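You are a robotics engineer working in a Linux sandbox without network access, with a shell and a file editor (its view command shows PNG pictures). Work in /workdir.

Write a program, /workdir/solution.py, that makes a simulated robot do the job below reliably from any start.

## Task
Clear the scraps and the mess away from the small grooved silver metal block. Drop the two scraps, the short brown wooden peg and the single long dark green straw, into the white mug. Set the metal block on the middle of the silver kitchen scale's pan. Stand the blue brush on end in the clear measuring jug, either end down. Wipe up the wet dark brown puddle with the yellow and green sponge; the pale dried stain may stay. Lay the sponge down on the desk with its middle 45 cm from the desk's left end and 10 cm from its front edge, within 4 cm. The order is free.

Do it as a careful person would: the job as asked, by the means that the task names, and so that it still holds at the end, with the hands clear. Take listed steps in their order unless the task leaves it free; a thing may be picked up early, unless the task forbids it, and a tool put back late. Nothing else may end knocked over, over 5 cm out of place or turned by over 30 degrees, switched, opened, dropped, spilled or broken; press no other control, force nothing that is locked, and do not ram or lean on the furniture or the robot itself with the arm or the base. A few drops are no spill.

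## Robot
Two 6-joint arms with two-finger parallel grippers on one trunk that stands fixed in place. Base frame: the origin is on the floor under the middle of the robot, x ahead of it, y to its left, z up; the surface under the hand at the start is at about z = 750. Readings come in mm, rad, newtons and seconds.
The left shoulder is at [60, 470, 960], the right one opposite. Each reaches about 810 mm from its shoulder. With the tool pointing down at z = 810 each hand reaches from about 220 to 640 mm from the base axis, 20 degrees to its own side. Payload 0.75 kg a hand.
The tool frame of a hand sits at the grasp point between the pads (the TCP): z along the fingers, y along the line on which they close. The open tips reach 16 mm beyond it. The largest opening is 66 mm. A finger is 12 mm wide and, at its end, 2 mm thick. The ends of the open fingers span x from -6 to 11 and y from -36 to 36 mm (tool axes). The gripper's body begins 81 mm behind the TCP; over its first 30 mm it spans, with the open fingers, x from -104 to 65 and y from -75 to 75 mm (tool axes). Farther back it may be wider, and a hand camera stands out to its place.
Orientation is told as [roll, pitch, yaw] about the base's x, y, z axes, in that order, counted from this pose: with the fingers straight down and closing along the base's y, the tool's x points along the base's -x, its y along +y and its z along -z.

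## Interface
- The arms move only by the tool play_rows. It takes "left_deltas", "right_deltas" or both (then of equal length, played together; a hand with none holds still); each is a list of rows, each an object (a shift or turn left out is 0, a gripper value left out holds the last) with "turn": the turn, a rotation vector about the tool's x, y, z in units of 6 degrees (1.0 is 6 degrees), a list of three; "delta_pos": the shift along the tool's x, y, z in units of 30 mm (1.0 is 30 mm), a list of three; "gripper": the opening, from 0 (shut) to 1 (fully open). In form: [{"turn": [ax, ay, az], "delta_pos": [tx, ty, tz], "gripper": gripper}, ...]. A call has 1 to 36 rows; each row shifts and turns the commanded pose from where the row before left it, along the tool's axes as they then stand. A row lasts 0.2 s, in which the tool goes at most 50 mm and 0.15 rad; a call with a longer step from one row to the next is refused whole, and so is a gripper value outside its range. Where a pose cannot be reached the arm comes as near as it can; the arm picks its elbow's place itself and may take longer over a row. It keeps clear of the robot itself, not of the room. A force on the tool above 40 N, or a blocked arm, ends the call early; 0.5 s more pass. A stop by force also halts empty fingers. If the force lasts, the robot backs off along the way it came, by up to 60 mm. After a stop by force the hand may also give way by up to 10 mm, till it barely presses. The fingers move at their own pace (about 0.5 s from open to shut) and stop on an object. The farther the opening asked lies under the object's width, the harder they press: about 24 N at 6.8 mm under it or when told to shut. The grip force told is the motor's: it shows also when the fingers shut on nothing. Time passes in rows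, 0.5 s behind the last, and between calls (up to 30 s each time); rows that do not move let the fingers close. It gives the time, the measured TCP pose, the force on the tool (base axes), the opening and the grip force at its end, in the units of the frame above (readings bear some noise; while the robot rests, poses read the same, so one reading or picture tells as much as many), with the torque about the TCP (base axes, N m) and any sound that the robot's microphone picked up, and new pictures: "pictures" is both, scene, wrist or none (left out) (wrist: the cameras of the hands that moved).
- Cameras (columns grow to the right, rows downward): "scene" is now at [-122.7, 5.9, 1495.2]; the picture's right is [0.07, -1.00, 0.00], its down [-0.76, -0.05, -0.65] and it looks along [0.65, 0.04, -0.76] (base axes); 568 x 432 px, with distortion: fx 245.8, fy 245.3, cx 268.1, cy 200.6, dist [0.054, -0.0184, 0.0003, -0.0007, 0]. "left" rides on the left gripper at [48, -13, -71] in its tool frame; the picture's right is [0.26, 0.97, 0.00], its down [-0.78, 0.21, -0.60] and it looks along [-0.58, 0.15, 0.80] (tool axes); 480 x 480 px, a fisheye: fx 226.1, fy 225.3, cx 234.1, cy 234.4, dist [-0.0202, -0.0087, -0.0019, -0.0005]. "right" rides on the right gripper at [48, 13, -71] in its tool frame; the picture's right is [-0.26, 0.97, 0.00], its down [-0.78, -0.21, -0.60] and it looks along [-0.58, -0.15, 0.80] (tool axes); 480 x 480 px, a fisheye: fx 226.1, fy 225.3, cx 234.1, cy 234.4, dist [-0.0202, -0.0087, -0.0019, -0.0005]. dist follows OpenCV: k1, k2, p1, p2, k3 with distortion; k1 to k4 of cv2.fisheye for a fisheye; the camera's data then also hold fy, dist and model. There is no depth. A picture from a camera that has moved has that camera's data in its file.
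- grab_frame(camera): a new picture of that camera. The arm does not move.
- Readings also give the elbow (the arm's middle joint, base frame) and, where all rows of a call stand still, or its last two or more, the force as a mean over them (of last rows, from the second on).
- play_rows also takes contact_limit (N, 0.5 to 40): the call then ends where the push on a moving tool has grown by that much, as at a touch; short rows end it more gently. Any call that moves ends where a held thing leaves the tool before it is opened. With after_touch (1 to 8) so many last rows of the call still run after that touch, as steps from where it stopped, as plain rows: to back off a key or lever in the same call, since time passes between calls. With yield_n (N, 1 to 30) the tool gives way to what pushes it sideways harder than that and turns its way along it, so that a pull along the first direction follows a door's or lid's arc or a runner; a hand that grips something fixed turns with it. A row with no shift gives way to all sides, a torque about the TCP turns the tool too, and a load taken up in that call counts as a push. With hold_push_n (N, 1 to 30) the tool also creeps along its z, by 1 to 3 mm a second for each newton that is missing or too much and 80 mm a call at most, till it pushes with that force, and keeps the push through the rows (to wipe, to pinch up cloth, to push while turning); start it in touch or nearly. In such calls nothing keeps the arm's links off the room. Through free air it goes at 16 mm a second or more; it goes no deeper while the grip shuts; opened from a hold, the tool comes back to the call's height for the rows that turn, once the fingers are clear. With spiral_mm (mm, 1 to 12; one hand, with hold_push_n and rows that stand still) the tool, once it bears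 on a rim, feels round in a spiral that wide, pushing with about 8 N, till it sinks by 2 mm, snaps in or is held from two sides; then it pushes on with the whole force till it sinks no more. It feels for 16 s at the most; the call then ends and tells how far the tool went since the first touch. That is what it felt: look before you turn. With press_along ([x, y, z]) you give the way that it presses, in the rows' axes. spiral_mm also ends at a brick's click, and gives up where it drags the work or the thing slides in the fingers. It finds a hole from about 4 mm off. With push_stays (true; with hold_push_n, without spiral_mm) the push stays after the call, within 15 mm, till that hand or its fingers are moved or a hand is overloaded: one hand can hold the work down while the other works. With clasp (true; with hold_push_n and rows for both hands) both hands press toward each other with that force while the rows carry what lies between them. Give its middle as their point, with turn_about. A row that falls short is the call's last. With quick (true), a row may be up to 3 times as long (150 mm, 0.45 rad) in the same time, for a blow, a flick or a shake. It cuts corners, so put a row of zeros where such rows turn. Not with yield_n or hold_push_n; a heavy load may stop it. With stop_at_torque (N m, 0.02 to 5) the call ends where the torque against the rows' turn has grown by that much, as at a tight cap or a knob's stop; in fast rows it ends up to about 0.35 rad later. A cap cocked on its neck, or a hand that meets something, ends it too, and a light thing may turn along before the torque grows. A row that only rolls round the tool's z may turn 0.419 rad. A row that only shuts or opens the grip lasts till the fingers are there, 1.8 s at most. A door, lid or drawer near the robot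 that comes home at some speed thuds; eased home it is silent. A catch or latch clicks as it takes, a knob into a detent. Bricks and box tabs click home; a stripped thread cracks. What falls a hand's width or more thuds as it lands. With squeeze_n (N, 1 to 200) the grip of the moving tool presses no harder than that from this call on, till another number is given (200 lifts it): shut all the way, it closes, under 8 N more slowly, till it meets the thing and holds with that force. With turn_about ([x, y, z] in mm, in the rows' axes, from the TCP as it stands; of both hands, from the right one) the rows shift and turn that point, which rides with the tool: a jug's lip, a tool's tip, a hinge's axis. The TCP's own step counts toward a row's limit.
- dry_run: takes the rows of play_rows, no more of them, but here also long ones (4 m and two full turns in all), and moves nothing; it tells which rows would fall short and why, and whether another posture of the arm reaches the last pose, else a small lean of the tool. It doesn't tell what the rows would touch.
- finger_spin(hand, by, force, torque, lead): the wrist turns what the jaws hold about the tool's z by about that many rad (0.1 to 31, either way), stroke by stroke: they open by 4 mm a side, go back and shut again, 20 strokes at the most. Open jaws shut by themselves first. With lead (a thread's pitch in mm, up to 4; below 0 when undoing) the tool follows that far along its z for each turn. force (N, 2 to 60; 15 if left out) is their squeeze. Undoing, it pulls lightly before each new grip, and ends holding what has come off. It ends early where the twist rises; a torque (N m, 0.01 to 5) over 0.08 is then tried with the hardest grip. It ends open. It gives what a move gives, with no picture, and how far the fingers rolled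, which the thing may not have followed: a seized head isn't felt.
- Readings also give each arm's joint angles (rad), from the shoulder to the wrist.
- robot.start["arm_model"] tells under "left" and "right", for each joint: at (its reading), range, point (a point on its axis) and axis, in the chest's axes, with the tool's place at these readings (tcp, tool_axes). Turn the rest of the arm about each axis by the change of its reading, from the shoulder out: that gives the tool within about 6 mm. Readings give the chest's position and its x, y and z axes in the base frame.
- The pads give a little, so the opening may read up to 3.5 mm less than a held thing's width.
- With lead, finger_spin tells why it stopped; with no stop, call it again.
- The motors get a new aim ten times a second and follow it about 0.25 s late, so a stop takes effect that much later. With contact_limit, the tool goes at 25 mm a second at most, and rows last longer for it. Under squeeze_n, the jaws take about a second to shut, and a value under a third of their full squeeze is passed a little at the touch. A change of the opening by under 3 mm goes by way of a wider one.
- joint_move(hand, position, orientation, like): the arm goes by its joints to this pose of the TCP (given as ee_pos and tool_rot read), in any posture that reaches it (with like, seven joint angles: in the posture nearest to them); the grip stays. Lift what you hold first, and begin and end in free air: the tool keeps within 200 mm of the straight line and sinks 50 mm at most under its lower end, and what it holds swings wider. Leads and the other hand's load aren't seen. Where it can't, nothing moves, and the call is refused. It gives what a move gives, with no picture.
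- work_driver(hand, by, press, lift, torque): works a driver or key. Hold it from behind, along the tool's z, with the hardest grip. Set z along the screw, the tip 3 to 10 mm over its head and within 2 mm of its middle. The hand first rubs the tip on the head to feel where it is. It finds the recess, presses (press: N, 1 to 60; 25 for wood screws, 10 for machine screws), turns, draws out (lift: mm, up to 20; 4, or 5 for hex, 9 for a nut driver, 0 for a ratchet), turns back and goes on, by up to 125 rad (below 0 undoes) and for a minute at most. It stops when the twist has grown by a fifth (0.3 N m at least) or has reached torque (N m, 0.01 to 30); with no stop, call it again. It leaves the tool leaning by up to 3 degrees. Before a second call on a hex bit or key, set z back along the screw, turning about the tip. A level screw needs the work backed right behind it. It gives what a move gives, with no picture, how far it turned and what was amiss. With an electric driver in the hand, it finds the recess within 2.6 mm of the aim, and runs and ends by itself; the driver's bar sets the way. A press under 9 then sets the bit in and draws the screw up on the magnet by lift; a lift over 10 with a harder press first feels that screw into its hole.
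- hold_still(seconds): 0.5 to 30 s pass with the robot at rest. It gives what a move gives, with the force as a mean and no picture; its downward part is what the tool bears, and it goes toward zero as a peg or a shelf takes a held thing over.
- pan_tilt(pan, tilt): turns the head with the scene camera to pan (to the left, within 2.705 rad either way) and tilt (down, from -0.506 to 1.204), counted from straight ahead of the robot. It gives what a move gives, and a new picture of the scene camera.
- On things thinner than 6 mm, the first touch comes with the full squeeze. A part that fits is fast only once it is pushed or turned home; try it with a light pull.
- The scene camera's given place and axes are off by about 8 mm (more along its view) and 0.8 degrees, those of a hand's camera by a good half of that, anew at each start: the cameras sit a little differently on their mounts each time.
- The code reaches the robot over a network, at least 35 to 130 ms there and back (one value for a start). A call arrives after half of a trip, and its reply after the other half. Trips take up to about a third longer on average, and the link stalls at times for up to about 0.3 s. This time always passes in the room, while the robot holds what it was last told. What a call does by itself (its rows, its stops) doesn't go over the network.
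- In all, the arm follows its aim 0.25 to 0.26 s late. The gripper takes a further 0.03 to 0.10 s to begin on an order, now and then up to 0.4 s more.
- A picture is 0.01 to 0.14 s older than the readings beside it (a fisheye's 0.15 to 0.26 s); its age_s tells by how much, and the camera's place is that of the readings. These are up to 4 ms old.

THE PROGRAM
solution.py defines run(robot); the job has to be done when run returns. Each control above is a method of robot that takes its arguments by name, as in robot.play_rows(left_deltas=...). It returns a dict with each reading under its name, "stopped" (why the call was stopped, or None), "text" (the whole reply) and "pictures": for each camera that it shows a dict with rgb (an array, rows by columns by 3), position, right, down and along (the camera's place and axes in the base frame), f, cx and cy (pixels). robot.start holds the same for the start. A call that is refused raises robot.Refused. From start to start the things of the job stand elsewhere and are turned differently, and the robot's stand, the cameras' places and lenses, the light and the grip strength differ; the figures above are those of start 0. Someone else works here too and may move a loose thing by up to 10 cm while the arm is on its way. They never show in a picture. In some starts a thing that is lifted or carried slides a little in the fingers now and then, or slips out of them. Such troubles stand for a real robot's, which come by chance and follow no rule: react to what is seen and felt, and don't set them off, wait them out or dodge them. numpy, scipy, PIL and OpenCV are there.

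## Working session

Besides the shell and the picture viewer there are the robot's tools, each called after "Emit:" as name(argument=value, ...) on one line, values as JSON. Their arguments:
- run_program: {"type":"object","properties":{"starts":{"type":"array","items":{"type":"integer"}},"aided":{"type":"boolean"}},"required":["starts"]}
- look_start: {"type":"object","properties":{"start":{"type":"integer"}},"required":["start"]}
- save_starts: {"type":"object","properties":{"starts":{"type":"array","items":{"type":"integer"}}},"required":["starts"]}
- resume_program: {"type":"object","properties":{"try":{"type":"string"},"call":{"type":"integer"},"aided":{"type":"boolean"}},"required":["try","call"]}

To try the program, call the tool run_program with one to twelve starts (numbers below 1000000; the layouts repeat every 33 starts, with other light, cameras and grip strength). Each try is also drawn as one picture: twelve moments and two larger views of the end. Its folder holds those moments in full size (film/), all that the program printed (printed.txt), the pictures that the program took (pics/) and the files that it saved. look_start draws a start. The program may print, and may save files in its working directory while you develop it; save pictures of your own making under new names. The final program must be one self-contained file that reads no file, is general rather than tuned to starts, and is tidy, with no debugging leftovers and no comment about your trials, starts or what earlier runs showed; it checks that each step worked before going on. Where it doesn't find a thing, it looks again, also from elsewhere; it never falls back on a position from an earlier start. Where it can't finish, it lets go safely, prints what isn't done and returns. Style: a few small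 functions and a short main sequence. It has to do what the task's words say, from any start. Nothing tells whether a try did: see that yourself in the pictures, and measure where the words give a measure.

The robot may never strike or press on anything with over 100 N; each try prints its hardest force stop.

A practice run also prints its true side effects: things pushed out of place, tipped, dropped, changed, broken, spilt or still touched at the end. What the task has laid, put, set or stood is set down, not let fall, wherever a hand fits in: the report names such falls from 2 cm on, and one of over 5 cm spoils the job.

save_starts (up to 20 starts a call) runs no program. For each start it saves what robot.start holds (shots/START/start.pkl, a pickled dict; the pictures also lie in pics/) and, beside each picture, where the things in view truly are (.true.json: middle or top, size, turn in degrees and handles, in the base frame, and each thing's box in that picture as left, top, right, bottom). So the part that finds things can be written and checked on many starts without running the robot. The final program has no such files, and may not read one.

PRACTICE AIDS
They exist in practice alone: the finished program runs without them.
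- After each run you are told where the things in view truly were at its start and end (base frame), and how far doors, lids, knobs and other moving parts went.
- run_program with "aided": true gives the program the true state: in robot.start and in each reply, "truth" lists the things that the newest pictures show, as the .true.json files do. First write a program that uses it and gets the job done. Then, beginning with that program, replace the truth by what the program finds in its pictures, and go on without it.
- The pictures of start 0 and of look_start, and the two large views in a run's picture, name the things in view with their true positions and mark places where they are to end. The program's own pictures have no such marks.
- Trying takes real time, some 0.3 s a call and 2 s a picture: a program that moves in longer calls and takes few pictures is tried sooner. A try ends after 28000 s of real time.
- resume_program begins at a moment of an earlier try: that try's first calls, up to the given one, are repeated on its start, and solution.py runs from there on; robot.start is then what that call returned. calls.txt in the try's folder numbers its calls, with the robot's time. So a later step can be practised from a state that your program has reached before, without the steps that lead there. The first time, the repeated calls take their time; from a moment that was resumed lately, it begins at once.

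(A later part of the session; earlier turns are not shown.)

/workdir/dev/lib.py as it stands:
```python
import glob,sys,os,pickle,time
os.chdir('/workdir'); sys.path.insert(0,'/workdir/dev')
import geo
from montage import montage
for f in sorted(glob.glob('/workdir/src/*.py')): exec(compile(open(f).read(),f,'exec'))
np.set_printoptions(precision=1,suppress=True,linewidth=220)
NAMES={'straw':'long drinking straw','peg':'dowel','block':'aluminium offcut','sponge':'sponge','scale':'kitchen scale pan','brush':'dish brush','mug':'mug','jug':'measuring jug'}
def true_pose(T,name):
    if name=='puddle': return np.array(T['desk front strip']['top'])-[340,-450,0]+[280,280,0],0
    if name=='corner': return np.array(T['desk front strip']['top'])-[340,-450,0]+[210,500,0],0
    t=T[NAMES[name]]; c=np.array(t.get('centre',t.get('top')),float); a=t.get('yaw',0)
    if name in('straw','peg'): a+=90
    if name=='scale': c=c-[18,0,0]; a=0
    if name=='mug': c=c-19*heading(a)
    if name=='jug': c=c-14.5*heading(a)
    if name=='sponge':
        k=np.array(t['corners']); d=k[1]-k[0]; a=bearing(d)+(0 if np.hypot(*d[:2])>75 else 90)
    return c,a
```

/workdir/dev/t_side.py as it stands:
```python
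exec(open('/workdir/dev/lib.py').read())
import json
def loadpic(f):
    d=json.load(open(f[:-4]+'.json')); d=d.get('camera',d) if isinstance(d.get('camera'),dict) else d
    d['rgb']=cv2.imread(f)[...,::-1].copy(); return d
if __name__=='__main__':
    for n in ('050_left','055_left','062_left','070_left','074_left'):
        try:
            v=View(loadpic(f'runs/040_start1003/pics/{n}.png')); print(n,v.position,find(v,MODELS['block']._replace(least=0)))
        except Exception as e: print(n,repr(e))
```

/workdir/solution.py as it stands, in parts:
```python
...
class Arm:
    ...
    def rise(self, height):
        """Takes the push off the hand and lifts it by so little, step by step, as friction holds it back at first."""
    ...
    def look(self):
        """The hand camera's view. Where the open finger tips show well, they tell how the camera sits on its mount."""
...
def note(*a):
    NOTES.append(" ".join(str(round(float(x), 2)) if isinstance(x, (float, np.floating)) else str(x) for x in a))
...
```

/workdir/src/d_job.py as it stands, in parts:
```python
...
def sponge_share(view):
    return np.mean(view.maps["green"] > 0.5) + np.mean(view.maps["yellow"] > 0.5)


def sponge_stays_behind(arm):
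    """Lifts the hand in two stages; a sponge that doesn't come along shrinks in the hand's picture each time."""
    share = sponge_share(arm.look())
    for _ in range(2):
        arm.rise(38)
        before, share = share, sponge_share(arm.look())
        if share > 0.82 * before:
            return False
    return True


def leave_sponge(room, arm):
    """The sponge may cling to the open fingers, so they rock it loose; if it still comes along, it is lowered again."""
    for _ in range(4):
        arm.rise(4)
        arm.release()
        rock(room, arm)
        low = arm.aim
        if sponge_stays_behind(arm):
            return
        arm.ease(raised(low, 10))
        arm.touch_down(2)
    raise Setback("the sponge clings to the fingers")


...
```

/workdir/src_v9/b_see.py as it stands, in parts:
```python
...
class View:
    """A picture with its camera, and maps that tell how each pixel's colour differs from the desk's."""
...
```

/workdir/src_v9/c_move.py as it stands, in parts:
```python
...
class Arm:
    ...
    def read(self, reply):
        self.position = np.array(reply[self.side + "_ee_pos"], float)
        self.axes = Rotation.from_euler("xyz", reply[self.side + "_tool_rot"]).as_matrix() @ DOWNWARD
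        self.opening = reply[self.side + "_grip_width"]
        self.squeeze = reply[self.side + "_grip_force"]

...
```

View /workdir/view/m.png

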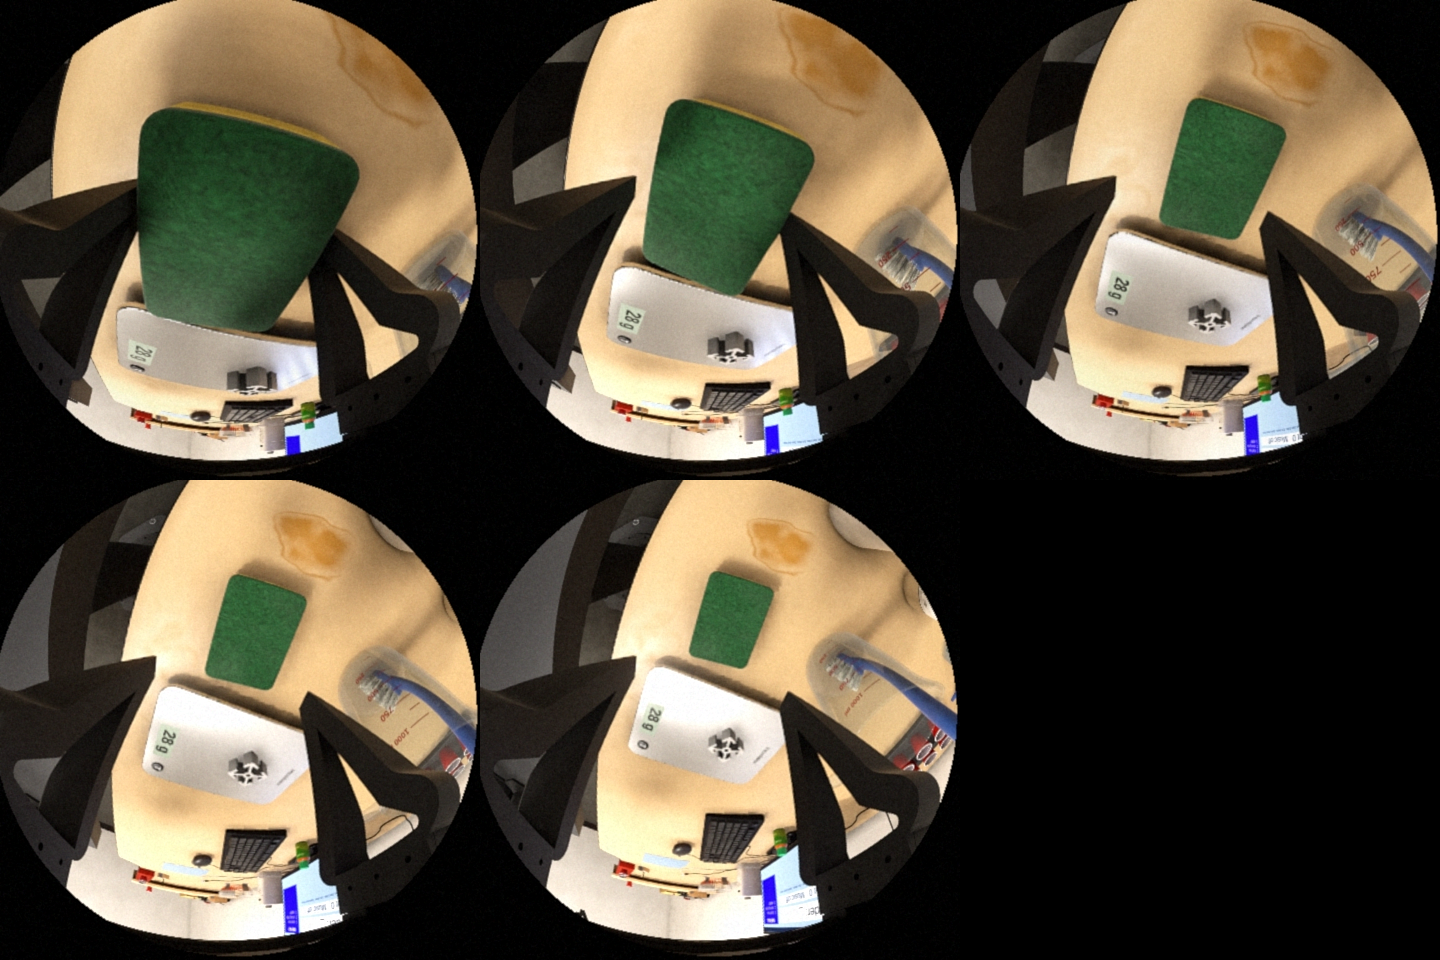

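```bash
cd /workdir; cat > dev/t_share.py <<'EOF'
exec(open('/workdir/dev/t_side.py').read().split("if __name__")[0])
import os
for d in sorted(glob.glob('runs/04[07]_*')+glob.glob('runs/03[5-9]_*')):
    out=[]
    for f in sorted(glob.glob(d+'/pics/*left.png'))[-6:]:
        v=View(loadpic(f)); out.append(f"{round(v.position[2])}:{np.mean(v.maps['green']>.5):.3f}/{np.mean(v.maps['yellow']>.5):.3f}")
    print(d[5:],*out)
EOF
python dev/t_share.py; grep -n "yellow\|green" src/*.py
```

```text
035_start136 842:0.113/0.000 847:0.125/0.000 830:0.063/0.000 874:0.116/0.000 848:0.135/0.000 896:0.074/0.000
036_start134 848:0.120/0.000 854:0.148/0.000 838:0.116/0.000 881:0.107/0.000 858:0.135/0.000 902:0.071/0.000
037_start136 871:0.073/0.001 892:0.060/0.000 953:0.035/0.000 874:0.068/0.000 872:0.067/0.000 892:0.048/0.000
037_start138 959:0.032/0.000 880:0.067/0.000 893:0.057/0.000 962:0.032/0.000 884:0.066/0.000 902:0.058/0.000
038_start145 942:0.000/0.000 876:0.000/0.000 1191:0.000/0.000 958:0.035/0.000 964:0.034/0.000 894:0.081/0.000
038_start146 955:0.005/0.016 930:0.006/0.022 957:0.005/0.017 954:0.005/0.016 929:0.005/0.000 954:0.005/0.016
038_start149 969:0.007/0.000 940:0.000/0.000 874:0.000/0.000 1188:0.000/0.000 943:0.039/0.000 885:0.077/0.000
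038_start150 940:0.000/0.000 875:0.000/0.000 1193:0.000/0.000 948:0.040/0.000 885:0.085/0.000 883:0.087/0.000
038_start153 880:0.000/0.000 1181:0.000/0.000 934:0.041/0.000 870:0.073/0.000 951:0.035/0.000 868:0.076/0.000
038_start155 979:0.004/0.000 942:0.000/0.000 875:0.000/0.000 1193:0.000/0.000 939:0.040/0.000 880:0.077/0.000
039_start146 984:0.003/0.013 952:0.035/0.000 889:0.075/0.000 985:0.003/0.001 952:0.036/0.000 887:0.074/0.000
040_start1001 977:0.013/0.000 941:0.000/0.000 875:0.000/0.000 1189:0.000/0.000 924:0.035/0.000 858:0.057/0.000
040_start1003 1109:0.000/0.000 1110:0.007/0.000 975:0.009/0.000 1086:0.000/0.000 1086:0.008/0.000 951:0.006/0.000
040_start1006 966:0.015/0.000 948:0.000/0.000 879:0.000/0.000 1183:0.000/0.000 938:0.036/0.000 865:0.074/0.000
040_start1020 880:0.000/0.000 879:0.000/0.000 1184:0.000/0.000 932:0.041/0.000 867:0.068/0.000 866:0.079/0.000
047_start1014 873:0.000/0.000 948:0.000/0.000 879:0.000/0.000 1184:0.000/0.000 944:0.040/0.000 881:0.090/0.000
047_start1015 971:0.009/0.001 946:0.000/0.000 873:0.000/0.000 1192:0.000/0.000 936:0.038/0.000 877:0.071/0.000
047_start1016 969:0.007/0.000 951:0.000/0.000 879:0.000/0.000 1182:0.000/0.000 940:0.039/0.000 880:0.069/0.000
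047_start1017 976:0.015/0.000 935:0.000/0.000 869:0.000/0.000 1201:0.000/0.000 954:0.036/0.000 896:0.071/0.000
047_start1018 874:0.000/0.000 1190:0.001/0.000 945:0.041/0.000 883:0.087/0.000 985:0.029/0.000 894:0.087/0.000
src/b_see.py:15:        red, green, blue = np.moveaxis(logs - self.desk_colour(logs), -1, 0)
src/b_see.py:17:        red, green = (np.where(clipped[..., i], np.maximum(part, blue), part) for i, part in enumerate((red, green)))
src/b_see.py:18:        cool, light, leafy = blue - red, (red + green + blue) / 3, green - (red + blue) / 2
src/b_see.py:25:            "green": ramp(green - red, 0.2, 0.8) * ramp(leafy, 0.05, 0.2),
src/b_see.py:27:            "yellow": ramp(leafy, 0.12, 0.28) * ramp(green - red, -0.04, 0.04) * ramp(red, -0.6, -0.4),
src/b_see.py:28:            "wet": (ramp(red - green, 0.2, 0.4) * ramp(cool, -0.2, -0.5)
src/b_see.py:169:    """Green side up or, failing that, yellow side up."""
src/b_see.py:170:    return np.maximum(edge_contrast(probe, "green", 90, 60, 9),
src/b_see.py:171:                      edge_contrast(probe, "yellow", 90, 60, 9) * ramp(blob("yellow", 25)(probe), 0.5, 0.8))
src/b_see.py:175:    """The sponge's long edge: yellow, with a green strip along one side."""
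src/b_see.py:178:        return np.minimum(probe("yellow", grid(along, side * np.array([-13, -5, 4]), [0])).mean(-1),
src/b_see.py:179:                          probe("green", grid(along, side * np.array([11, 14]), [0])).mean(-1))
src/b_see.py:180:    return np.maximum(layers(1), layers(-1)) - 0.5 * probe("yellow", grid([-52, 52], [-4, 4], [0])).mean(-1)
src/b_see.py:184:    return blob("green", 25)(probe) + blob("yellow", 25)(probe)
src/b_see.py:310:    "sponge": Model(60, 4, 8, 180, blob("yellow", 10), on_edge_score, 0.28),
src/d_job.py:275:    return np.mean(view.maps["green"] > 0.5) + np.mean(view.maps["yellow"] > 0.5)
```

```bash
cd /workdir; python - <<'EOF'
p='src/d_job.py'; s=open(p).read()
old=s[s.index('def sponge_stays_behind'):s.index('def leave_sponge')]
new='''def sponge_stays_behind(arm):
    """Lifts the hand by stages; a sponge that doesn't come along shrinks in the hand's picture each time."""
    share = sponge_share(arm.look())
    for _ in range(3):
        arm.rise(38)
        before, share = share, sponge_share(arm.look())
        if share > 0.85 * before:
            return False
    return True


'''
open(p,'w').write(s.replace(old,new))
EOF
sh dev/build.sh; time python dev/fake.py 2>&1 | tail -25; sh dev/build.sh; tail -5 solution.py
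```

```text
1359 solution.py
 8 calls 188 t 311 cpu 4 margin (9, 2, 137, '-') rate (15, 71, 'straw') ['#188 All done.']
 9 calls 186 t 277 cpu 3 margin (9, 2, 175, '-') rate (14, 145, '-') ['#186 All done.']
10 calls 212 t 347 cpu 5 margin (8, 2, 200, '-') rate (15, 1, '-') ['#212 All done.']
11 calls 211 t 325 cpu 6 margin (16, 2, 160, '-') rate (30, 1, '-') ['#211 All done.']
12 calls 185 t 281 cpu 3 margin (-65, 6, 136, '-') rate (21, 143, '-') ['#185 All done.']
13 calls 184 t 281 cpu 4 margin (14, 2, 37, '-') rate (12, 119, '-') ['#184 All done.']
14 calls 211 t 324 cpu 7 margin (13, 5, 0, '-') rate (13, 94, 'straw') ['#211 All done.']
15 calls 211 t 330 cpu 5 margin (10, 2, 38, '-') rate (26, 172, '-') ['#211 All done.']
16 calls 211 t 330 cpu 13 margin (10, 2, 39, '-') rate (13, 179, 'sponge') ['#211 All done.']
17 calls 185 t 282 cpu 3 margin (11, 2, 13, '-') rate (19, 1, '-') ['#185 All done.']
18 calls 186 t 281 cpu 3 margin (9, 2, 13, '-') rate (18, 1, '-') ['#186 All done.']
19 calls 224 t 346 cpu 10 margin (11, 5, 143, '-') rate (13, 28, '-') ['drag151 sponge', '#224 All done.']
20 calls 185 t 278 cpu 4 margin (14, 2, 12, '-') rate (17, 1, '-') ['#185 All done.']
21 calls 211 t 323 cpu 7 margin (10, 2, 38, '-') rate (12, 188, 'sponge') ['#211 All done.']
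22 calls 222 t 352 cpu 9 margin (10, 2, 37, '-') rate (11, 142, '-') ['drag149 sponge', '#222 All done.']
23 calls 211 t 314 cpu 6 margin (13, 2, 38, '-') rate (15, 170, '-') ['#211 All done.']
24 calls 186 t 284 cpu 3 margin (9, 2, 13, '-') rate (21, 1, '-') ['#186 All done.']
25 calls 184 t 290 cpu 4 margin (12, 2, 13, '-') rate (12, 77, 'straw') ['#184 All done.']
26 calls 213 t 325 cpu 6 margin (10, 2, 38, '-') rate (11, 146, '-') ['#213 All done.']
27 calls 186 t 286 cpu 3 margin (13, 2, 37, '-') rate (12, 120, '-') ['#186 All done.']
28 calls 185 t 293 cpu 4 margin (17, 5, 117, '-') rate (15, 68, 'straw') ['#185 All done.']
29 calls 187 t 286 cpu 3 margin (11, 2, 13, '-') rate (12, 149, '-') ['#187 All done.']
30 calls 210 t 313 cpu 6 margin (10, 2, 38, '-') rate (10, 179, 'sponge') ['#210 All done.']
31 calls 211 t 316 cpu 6 margin (12, 2, 38, '-') rate (26, 1, '-') ['#211 All done.']
32 calls 212 t 334 cpu 5 margin (9, 2, 200, '-') rate (13, 169, '-') ['#212 All done.']
1359 solution.py
    for tries in (4, 2):
        for step, is_done, _ in STEPS:
            see_to(room, step, is_done, tries)
    undone = [fault for _, is_done, fault in STEPS if not is_done(room)]
    print("Not done: " + "; ".join(undone) if undone else "All done.")
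real	1m32.661s
user	2m57.187s
sys	0m0.175s
```

```bash
cd /workdir; cp -r src src_v10; cp solution.py sol_v10_clean.py; grep -c "note(\|pickle" solution.py
```

```text
0
```

Emit:
run_program(starts=[1019,1021,1022,990,1005])

```text
start 1019: the program ran to its end; ended at 444 s after 261 calls; force stops 0; side effects: none; picture: runs/050_start1019/film.png
truly, at the start (base frame, mm): dowel middle [364.0, 25.0, 754.0], turned -90.0 degrees; mug middle [482.0, 354.0, 797.0], turned -14.0 degrees; long drinking straw middle [319.0, 218.0, 753.0], turned 20.0 degrees; aluminium offcut middle [308.0, 85.0, 760.0], turned -146.0 degrees; kitchen scale pan top [398.0, -110.0, 768.0], turned -90.0 degrees; dish brush middle [240.0, 60.0, 770.0], turned -90.0 degrees; measuring jug middle [505.0, 89.0, 822.0], turned 170.0 degrees; sponge middle [326.0, 452.0, 766.0]; desk front strip top [340.0, -450.0, 750.0], turned -90.0 degrees; dial middle [540.0, 250.0, 798.0], turned to 0.0 degrees (shut 0.0, open 355.0); kitchen timer middle [540.0, 250.0, 767.0], turned -90.0 degrees; function key middle [514.0, -392.0, 770.0], slid to -0.0 (shut 0.0, open 3.0)
truly, at the end (base frame, mm): mug middle [482.0, 354.0, 797.0], turned -14.0 degrees; long drinking straw middle [478.0, 365.0, 812.0], turned 41.0 degrees; aluminium offcut middle [394.0, -106.0, 778.0], turned 137.0 degrees; kitchen scale pan top [398.0, -110.0, 768.0], turned -90.0 degrees; dish brush middle [494.0, 119.0, 870.0], turned -63.0 degrees; measuring jug middle [505.0, 88.0, 822.0], turned 170.0 degrees; sponge middle [314.0, 42.0, 766.0]; desk front strip top [340.0, -450.0, 750.0], turned -90.0 degrees; control key middle [505.0, -368.0, 770.0], slid to -0.0 (shut 0.0, open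 3.0); function key middle [514.0, -392.0, 770.0], slid to -0.0 (shut 0.0, open 3.0); alt key middle [522.0, -415.0, 770.0], slid to -0.0 (shut 0.0, open 3.0); kitchen scale tare button middle [294.0, -165.0, 769.0], slid to -0.0 (shut 0.0, open 2.0); shift key middle [525.0, -368.0, 771.0], slid to -0.0 (shut 0.0, open 3.0); letter z key middle [536.0, -397.0, 771.0], slid to -0.0 (shut 0.0, open 3.0); letter c key middle [548.0, -433.0, 771.0], slid to -0.0 (shut 0.0, open 3.0); space key middle [548.0, -488.0, 770.0], slid to -0.0 (shut 0.0, open 3.0)
truly, parts that move: dial turns from 0 (shut) to 355 (open) degrees: 0 at the start, 0 to 0 on the way, 0 at the end; function key slides from 0 (shut) to 3 (open) mm: -0 at the start, -0 to -0 on the way, -0 at the end; control key slides from 0 (shut) to 3 (open) mm: -0 at the start, -0 to -0 on the way, -0 at the end; alt key slides from 0 (shut) to 3 (open) mm: -0 at the start, -0 to -0 on the way, -0 at the end; shift key slides from 0 (shut) to 3 (open) mm: -0 at the start, -0 to -0 on the way, -0 at the end; kitchen scale tare button slides from 0 (shut) to 2 (open) mm: -0 at the start, -0 to -0 on the way, -0 at the end; letter z key slides from 0 (shut) to 3 (open) mm: -0 at the start, -0 to -0 on the way, -0 at the end; letter x key slides from 0 (shut) to 3 (open) mm: -0 at the start, -0 to -0 on the way, -0 at the end
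the fingers missed the sponge
All done.

start 1021: the program ran to its end; ended at 430 s after 241 calls; force stops 0; side effects: none; picture: runs/050_start1021/film.png
truly, at the start (base frame, mm): dowel middle [364.0, 75.0, 754.0], turned -90.0 degrees; mug middle [430.0, 299.0, 797.0], turned 63.0 degrees; long drinking straw middle [319.0, 268.0, 753.0], turned 20.0 degrees; aluminium offcut middle [301.0, 112.0, 760.0], turned -97.0 degrees; kitchen scale pan top [398.0, -60.0, 768.0], turned -90.0 degrees; dish brush middle [240.0, 110.0, 770.0], turned -90.0 degrees; measuring jug middle [593.0, 87.0, 822.0], turned -92.0 degrees; sponge middle [475.0, 448.0, 766.0]; desk front strip top [340.0, -400.0, 750.0], turned -90.0 degrees; dial middle [540.0, 300.0, 798.0], turned to 0.0 degrees (shut 0.0, open 355.0); kitchen timer middle [540.0, 300.0, 767.0], turned -90.0 degrees; short stirring straw middle [688.0, 288.0, 794.0], turned -90.0 degrees
truly, at the end (base frame, mm): mug middle [430.0, 299.0, 797.0], turned 63.0 degrees; long drinking straw middle [417.0, 287.0, 809.0], turned 136.0 degrees; aluminium offcut middle [406.0, -50.0, 778.0], turned -134.0 degrees; kitchen scale pan top [398.0, -60.0, 768.0], turned -90.0 degrees; dish brush middle [593.0, 150.0, 868.0], turned -81.0 degrees; measuring jug middle [593.0, 88.0, 822.0], turned -92.0 degrees; sponge middle [310.0, 103.0, 766.0]; desk front strip top [340.0, -400.0, 750.0], turned -90.0 degrees; function key middle [514.0, -342.0, 770.0], slid to -0.0 (shut 0.0, open 3.0); alt key middle [522.0, -365.0, 770.0], slid to -0.0 (shut 0.0, open 3.0); control key middle [505.0, -318.0, 770.0], slid to -0.0 (shut 0.0, open 3.0); space key middle [548.0, -438.0, 770.0], slid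 to -0.0 (shut 0.0, open 3.0); letter z key middle [536.0, -347.0, 771.0], slid to -0.0 (shut 0.0, open 3.0); letter x key middle [542.0, -365.0, 771.0], slid to -0.0 (shut 0.0, open 3.0); shift key middle [525.0, -318.0, 771.0], slid to -0.0 (shut 0.0, open 3.0); computer mouse middle [510.0, -595.0, 769.0], turned -174.0 degrees
truly, parts that move: dial turns from 0 (shut) to 355 (open) degrees: 0 at the start, 0 to 0 on the way, 0 at the end; function key slides from 0 (shut) to 3 (open) mm: -0 at the start, -0 to -0 on the way, -0 at the end; alt key slides from 0 (shut) to 3 (open) mm: -0 at the start, -0 to -0 on the way, -0 at the end; control key slides from 0 (shut) to 3 (open) mm: -0 at the start, -0 to -0 on the way, -0 at the end; space key slides from 0 (shut) to 3 (open) mm: -0 at the start, -0 to -0 on the way, -0 at the end; letter z key slides from 0 (shut) to 3 (open) mm: -0 at the start, -0 to -0 on the way, -0 at the end; letter x key slides from 0 (shut) to 3 (open) mm: -0 at the start, -0 to -0 on the way, -0 at the end; kitchen scale tare button slides from 0 (shut) to 2 (open) mm: -0 at the start, -0 to -0 on the way, -0 at the end
All done.

start 1022: the program ran to its end; ended at 393 s after 216 calls; force stops 0; side effects: none; picture: runs/050_start1022/film.png
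truly, at the start (base frame, mm): dowel middle [364.0, 25.0, 754.0], turned -90.0 degrees; mug middle [411.0, 269.0, 797.0], turned -92.0 degrees; long drinking straw middle [319.0, 218.0, 753.0], turned 20.0 degrees; aluminium offcut middle [302.0, 102.0, 760.0], turned 99.0 degrees; kitchen scale pan top [398.0, -110.0, 768.0], turned -90.0 degrees; dish brush middle [240.0, 60.0, 770.0], turned -90.0 degrees; measuring jug middle [525.0, 94.0, 822.0], turned -2.0 degrees; sponge middle [281.0, 406.0, 766.0]; desk front strip top [340.0, -450.0, 750.0], turned -90.0 degrees; dial middle [540.0, 250.0, 798.0], turned to 0.0 degrees (shut 0.0, open 355.0); kitchen timer middle [540.0, 250.0, 767.0], turned -90.0 degrees; function key middle [514.0, -392.0, 770.0], slid to -0.0 (shut 0.0, open 3.0); alt key middle [522.0, -415.0, 770.0], slid to -0.0 (shut 0.0, open 3.0); control key middle [505.0, -368.0, 770.0], slid to -0.0 (shut 0.0, open 3.0); teaspoon middle [680.0, 380.0, 757.0], turned -20.0 degrees
truly, at the end (base frame, mm): mug middle [411.0, 269.0, 797.0], turned -92.0 degrees; long drinking straw middle [418.0, 271.0, 814.0], turned 80.0 degrees; aluminium offcut middle [408.0, -113.0, 778.0], turned 135.0 degrees; kitchen scale pan top [398.0, -110.0, 768.0], turned -90.0 degrees; dish brush middle [518.0, 129.0, 862.0], turned -109.0 degrees; measuring jug middle [520.0, 100.0, 822.0], turned -14.0 degrees; sponge middle [303.0, 55.0, 766.0]; desk front strip top [340.0, -450.0, 750.0], turned -90.0 degrees; control key middle [505.0, -368.0, 770.0], slid to -0.0 (shut 0.0, open 3.0); function key middle [514.0, -392.0, 770.0], slid to -0.0 (shut 0.0, open 3.0); alt key middle [522.0, -415.0, 770.0], slid to -0.0 (shut 0.0, open 3.0); kitchen scale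 tare button middle [294.0, -165.0, 769.0], slid to -0.0 (shut 0.0, open 2.0); shift key middle [525.0, -368.0, 771.0], slid to -0.0 (shut 0.0, open 3.0); letter z key middle [536.0, -397.0, 771.0], slid to -0.0 (shut 0.0, open 3.0); letter x key middle [542.0, -415.0, 771.0], slid to -0.0 (shut 0.0, open 3.0); letter c key middle [548.0, -433.0, 771.0], slid to -0.0 (shut 0.0, open 3.0)
truly, parts that move: dial turns from 0 (shut) to 355 (open) degrees: 0 at the start, 0 to 0 on the way, 0 at the end; function key slides from 0 (shut) to 3 (open) mm: -0 at the start, -0 to -0 on the way, -0 at the end; alt key slides from 0 (shut) to 3 (open) mm: -0 at the start, -0 to -0 on the way, -0 at the end; control key slides from 0 (shut) to 3 (open) mm: -0 at the start, -0 to -0 on the way, -0 at the end; shift key slides from 0 (shut) to 3 (open) mm: -0 at the start, -0 to -0 on the way, -0 at the end; letter z key slides from 0 (shut) to 3 (open) mm: -0 at the start, -0 to -0 on the way, -0 at the end; kitchen scale tare button slides from 0 (shut) to 2 (open) mm: -0 at the start, -0 to -0 on the way, -0 at the end; letter x key slides from 0 (shut) to 3 (open) mm: -0 at the start, -0 to -0 on the way, -0 at the end
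All done.

start 990: the program ran to its end; ended at 671 s after 307 calls; force stops 0; side effects: sponge was laid on the spill, not wiped over it; picture: runs/050_start990/film.png
truly, at the start (base frame, mm): dowel middle [364.0, 25.0, 754.0], turned -90.0 degrees; mug middle [418.0, 259.0, 797.0], turned -177.0 degrees; long drinking straw middle [319.0, 218.0, 753.0], turned 20.0 degrees; aluminium offcut middle [362.0, 82.0, 760.0], turned 8.0 degrees; kitchen scale pan top [398.0, -110.0, 768.0], turned -90.0 degrees; dish brush middle [240.0, 60.0, 770.0], turned -90.0 degrees; measuring jug middle [521.0, 88.0, 822.0], turned -107.0 degrees; sponge middle [395.0, 453.0, 766.0]; desk front strip top [340.0, -450.0, 750.0], turned -90.0 degrees; dial middle [540.0, 250.0, 798.0], turned to 0.0 degrees (shut 0.0, open 355.0); function key middle [514.0, -392.0, 770.0], slid to -0.0 (shut 0.0, open 3.0); alt key middle [522.0, -415.0, 770.0], slid to -0.0 (shut 0.0, open 3.0); control key middle [505.0, -368.0, 770.0], slid to -0.0 (shut 0.0, open 3.0)
truly, at the end (base frame, mm): mug middle [418.0, 259.0, 797.0], turned -177.0 degrees; long drinking straw middle [455.0, 261.0, 815.0], turned -168.0 degrees; aluminium offcut middle [401.0, -95.0, 778.0], turned -29.0 degrees; kitchen scale pan top [398.0, -110.0, 768.0], turned -90.0 degrees; dish brush middle [536.0, 148.0, 867.0], turned -99.0 degrees; measuring jug middle [521.0, 88.0, 822.0], turned -107.0 degrees; sponge middle [378.0, 388.0, 766.0]; desk front strip top [340.0, -450.0, 750.0], turned -90.0 degrees; control key middle [505.0, -368.0, 770.0], slid to -0.0 (shut 0.0, open 3.0); function key middle [514.0, -392.0, 770.0], slid to -0.0 (shut 0.0, open 3.0); alt key middle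 [522.0, -415.0, 770.0], slid to -0.0 (shut 0.0, open 3.0); kitchen scale tare button middle [294.0, -165.0, 769.0], slid to -0.0 (shut 0.0, open 2.0); shift key middle [525.0, -368.0, 771.0], slid to -0.0 (shut 0.0, open 3.0); letter z key middle [536.0, -397.0, 771.0], slid to -0.0 (shut 0.0, open 3.0); letter x key middle [542.0, -415.0, 771.0], slid to -0.0 (shut 0.0, open 3.0); letter c key middle [548.0, -433.0, 771.0], slid to -0.0 (shut 0.0, open 3.0)
truly, parts that move: dial turns from 0 (shut) to 355 (open) degrees: 0 at the start, 0 to 0 on the way, 0 at the end; function key slides from 0 (shut) to 3 (open) mm: -0 at the start, -0 to -0 on the way, -0 at the end; alt key slides from 0 (shut) to 3 (open) mm: -0 at the start, -0 to -0 on the way, -0 at the end; control key slides from 0 (shut) to 3 (open) mm: -0 at the start, -0 to -0 on the way, -0 at the end; shift key slides from 0 (shut) to 3 (open) mm: -0 at the start, -0 to -0 on the way, -0 at the end; letter z key slides from 0 (shut) to 3 (open) mm: -0 at the start, -0 to -0 on the way, -0 at the end; kitchen scale tare button slides from 0 (shut) to 2 (open) mm: -0 at the start, -0 to -0 on the way, -0 at the end; letter x key slides from 0 (shut) to 3 (open) mm: -0 at the start, -0 to -0 on the way, -0 at the end
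the fingers missed the sponge
the left hand's camera does not show the thing where it was
the left hand's camera does not show the thing where it was
the left hand's camera does not show the thing where it was
the left hand's camera does not show the thing where it was
the left hand's camera does not show the thing where it was
the left hand's camera does not show the thing where it was
the left hand's camera does not show the thing where it was
the left hand's camera does not show the thing where it was
the left hand's camera does not show the thing where it was
the left hand's camera does not show the thing where it was
the left hand's camera does not show the thing where it was
Not done: the puddle is not wiped up; the sponge is not in its place

start 1005: the program ran to its end; ended at 429 s after 245 calls; force stops 0; side effects: none; picture: runs/050_start1005/film.png
truly, at the start (base frame, mm): dowel middle [414.0, 25.0, 754.0], turned -90.0 degrees; mug middle [476.0, 307.0, 797.0], turned 171.0 degrees; long drinking straw middle [369.0, 218.0, 753.0], turned 20.0 degrees; aluminium offcut middle [432.0, 85.0, 760.0], turned -174.0 degrees; kitchen scale pan top [448.0, -110.0, 768.0], turned -90.0 degrees; dish brush middle [290.0, 60.0, 770.0], turned -90.0 degrees; measuring jug middle [574.0, 89.0, 822.0], turned -77.0 degrees; sponge middle [393.0, 423.0, 766.0]; desk front strip top [390.0, -450.0, 750.0], turned -90.0 degrees; kitchen scale tare button middle [344.0, -165.0, 769.0], slid to -0.0 (shut 0.0, open 2.0); kitchen scale middle [430.0, -110.0, 759.0], turned -90.0 degrees; dial middle [590.0, 250.0, 798.0], turned to 0.0 degrees (shut 0.0, open 355.0); kitchen timer middle [590.0, 250.0, 767.0], turned -90.0 degrees
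truly, at the end (base frame, mm): mug middle [476.0, 307.0, 797.0], turned 171.0 degrees; long drinking straw middle [513.0, 301.0, 815.0], turned 59.0 degrees; aluminium offcut middle [452.0, -118.0, 778.0], turned -46.0 degrees; kitchen scale pan top [448.0, -110.0, 768.0], turned -90.0 degrees; dish brush middle [563.0, 149.0, 866.0], turned -75.0 degrees; measuring jug middle [574.0, 89.0, 822.0], turned -77.0 degrees; sponge middle [358.0, 53.0, 766.0]; desk front strip top [390.0, -450.0, 750.0], turned -90.0 degrees; kitchen scale tare button middle [344.0, -165.0, 769.0], slid to -0.0 (shut 0.0, open 2.0); control key middle [555.0, -368.0, 770.0], slid to -0.0 (shut 0.0, open 3.0); function key middle [564.0, -393.0, 770.0], slid to -0.0 (shut 0.0, open 3.0); alt key middle [572.0, -415.0, 770.0], slid to -0.0 (shut 0.0, open 3.0)
truly, parts that move: kitchen scale tare button slides from 0 (shut) to 2 (open) mm: -0 at the start, -0 to -0 on the way, -0 at the end; dial turns from 0 (shut) to 355 (open) degrees: 0 at the start, 0 to 0 on the way, 0 at the end; control key slides from 0 (shut) to 3 (open) mm: -0 at the start, -0 to -0 on the way, -0 at the end; function key slides from 0 (shut) to 3 (open) mm: -0 at the start, -0 to -0 on the way, -0 at the end; alt key slides from 0 (shut) to 3 (open) mm: -0 at the start, -0 to -0 on the way, -0 at the end; top desk pedestal drawer slides from 0 (shut) to 455 (open) mm: 0 at the start, 0 to 0 on the way, 0 at the end; caps lock key slides from 0 (shut) to 3 (open) mm: -0 at the start, -0 to -0 on the way, -0 at the end; tab key slides from 0 (shut) to 3 (open) mm: -0 at the start, -0 to -0 on the way, -0 at the end
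All done.
```

```bash
cd /workdir; cat runs/050_start990/calls.txt | sed -n '150,215p' | tr '\n' ';'; ls runs/050_start990/pics | grep png | tr '\n' ' '
```

```text
150 268.6 s play_rows;151 268.7 s grab_frame;152 270.8 s play_rows;153 272.5 s play_rows;154 274.0 s play_rows;155 276.6 s play_rows;156 279.3 s play_rows;157 281.9 s play_rows;158 284.5 s play_rows;159 287.2 s play_rows;160 289.8 s play_rows;161 291.0 s play_rows;162 292.0 s play_rows;163 292.8 s play_rows;164 293.7 s play_rows;165 294.5 s play_rows;166 295.4 s play_rows;167 296.2 s play_rows;168 297.0 s play_rows;169 297.9 s play_rows;170 298.9 s play_rows;171 299.7 s play_rows;172 300.5 s play_rows;173 301.5 s play_rows;174 304.3 s play_rows;175 306.9 s play_rows;176 307.9 s play_rows;177 308.8 s play_rows;178 312.6 s play_rows;179 314.2 s play_rows;180 315.9 s play_rows;181 318.5 s play_rows;182 319.7 s pan_tilt;183 328.7 s play_rows;184 328.8 s grab_frame;185 331.5 s play_rows;186 334.1 s play_rows;187 336.7 s play_rows;188 338.4 s play_rows;189 340.8 s play_rows;190 342.0 s play_rows;191 344.9 s play_rows;192 346.0 s pan_tilt;193 353.9 s play_rows;194 356.8 s play_rows;195 358.1 s play_rows;196 358.2 s grab_frame;197 360.3 s play_rows;198 363.1 s play_rows;199 364.2 s pan_tilt;200 372.6 s play_rows;201 372.7 s grab_frame;202 375.7 s play_rows;203 382.3 s play_rows;204 383.5 s play_rows;205 383.6 s grab_frame;206 385.6 s play_rows;207 388.6 s play_rows;208 389.8 s pan_tilt;209 399.2 s play_rows;210 399.3 s grab_frame;211 402.2 s play_rows;212 404.8 s pan_tilt;213 407.8 s pan_tilt;214 414.7 s play_rows;215 415.9 s play_rows;000_left.png 000_right.png 000_scene.png 003_scene.png 010_right.png 014_right.png 048_scene.png 055_left.png 058_left.png 062_left.png 077_left.png 080_left.png 089_scene.png 094_left.png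 098_left.png 101_left.png 115_left.png 119_left.png 128_scene.png 134_left.png 137_left.png 156_scene.png 157_left.png 161_scene.png 171_scene.png 176_left.png 180_left.png 214_scene.png 216_left.png 225_scene.png 229_left.png 232_scene.png 234_left.png 239_left.png 242_scene.png 244_left.png 246_scene.png 247_scene.png 250_left.png 253_scene.png 255_left.png 257_scene.png 258_scene.png 262_left.png 265_scene.png 267_left.png 269_scene.png 270_scene.png 273_left.png 276_scene.png 278_left.png 280_scene.png 281_scene.png 285_left.png 288_scene.png 290_left.png 292_scene.png 293_scene.png 296_left.png 299_scene.png 301_left.png 306_left.png 309_scene.png 311_left.png 313_scene.png 316_left.png 319_scene.png 321_left.png 326_left.png 329_scene.png 331_left.png 333_scene.png 334_scene.png 338_left.png 341_scene.png 
```

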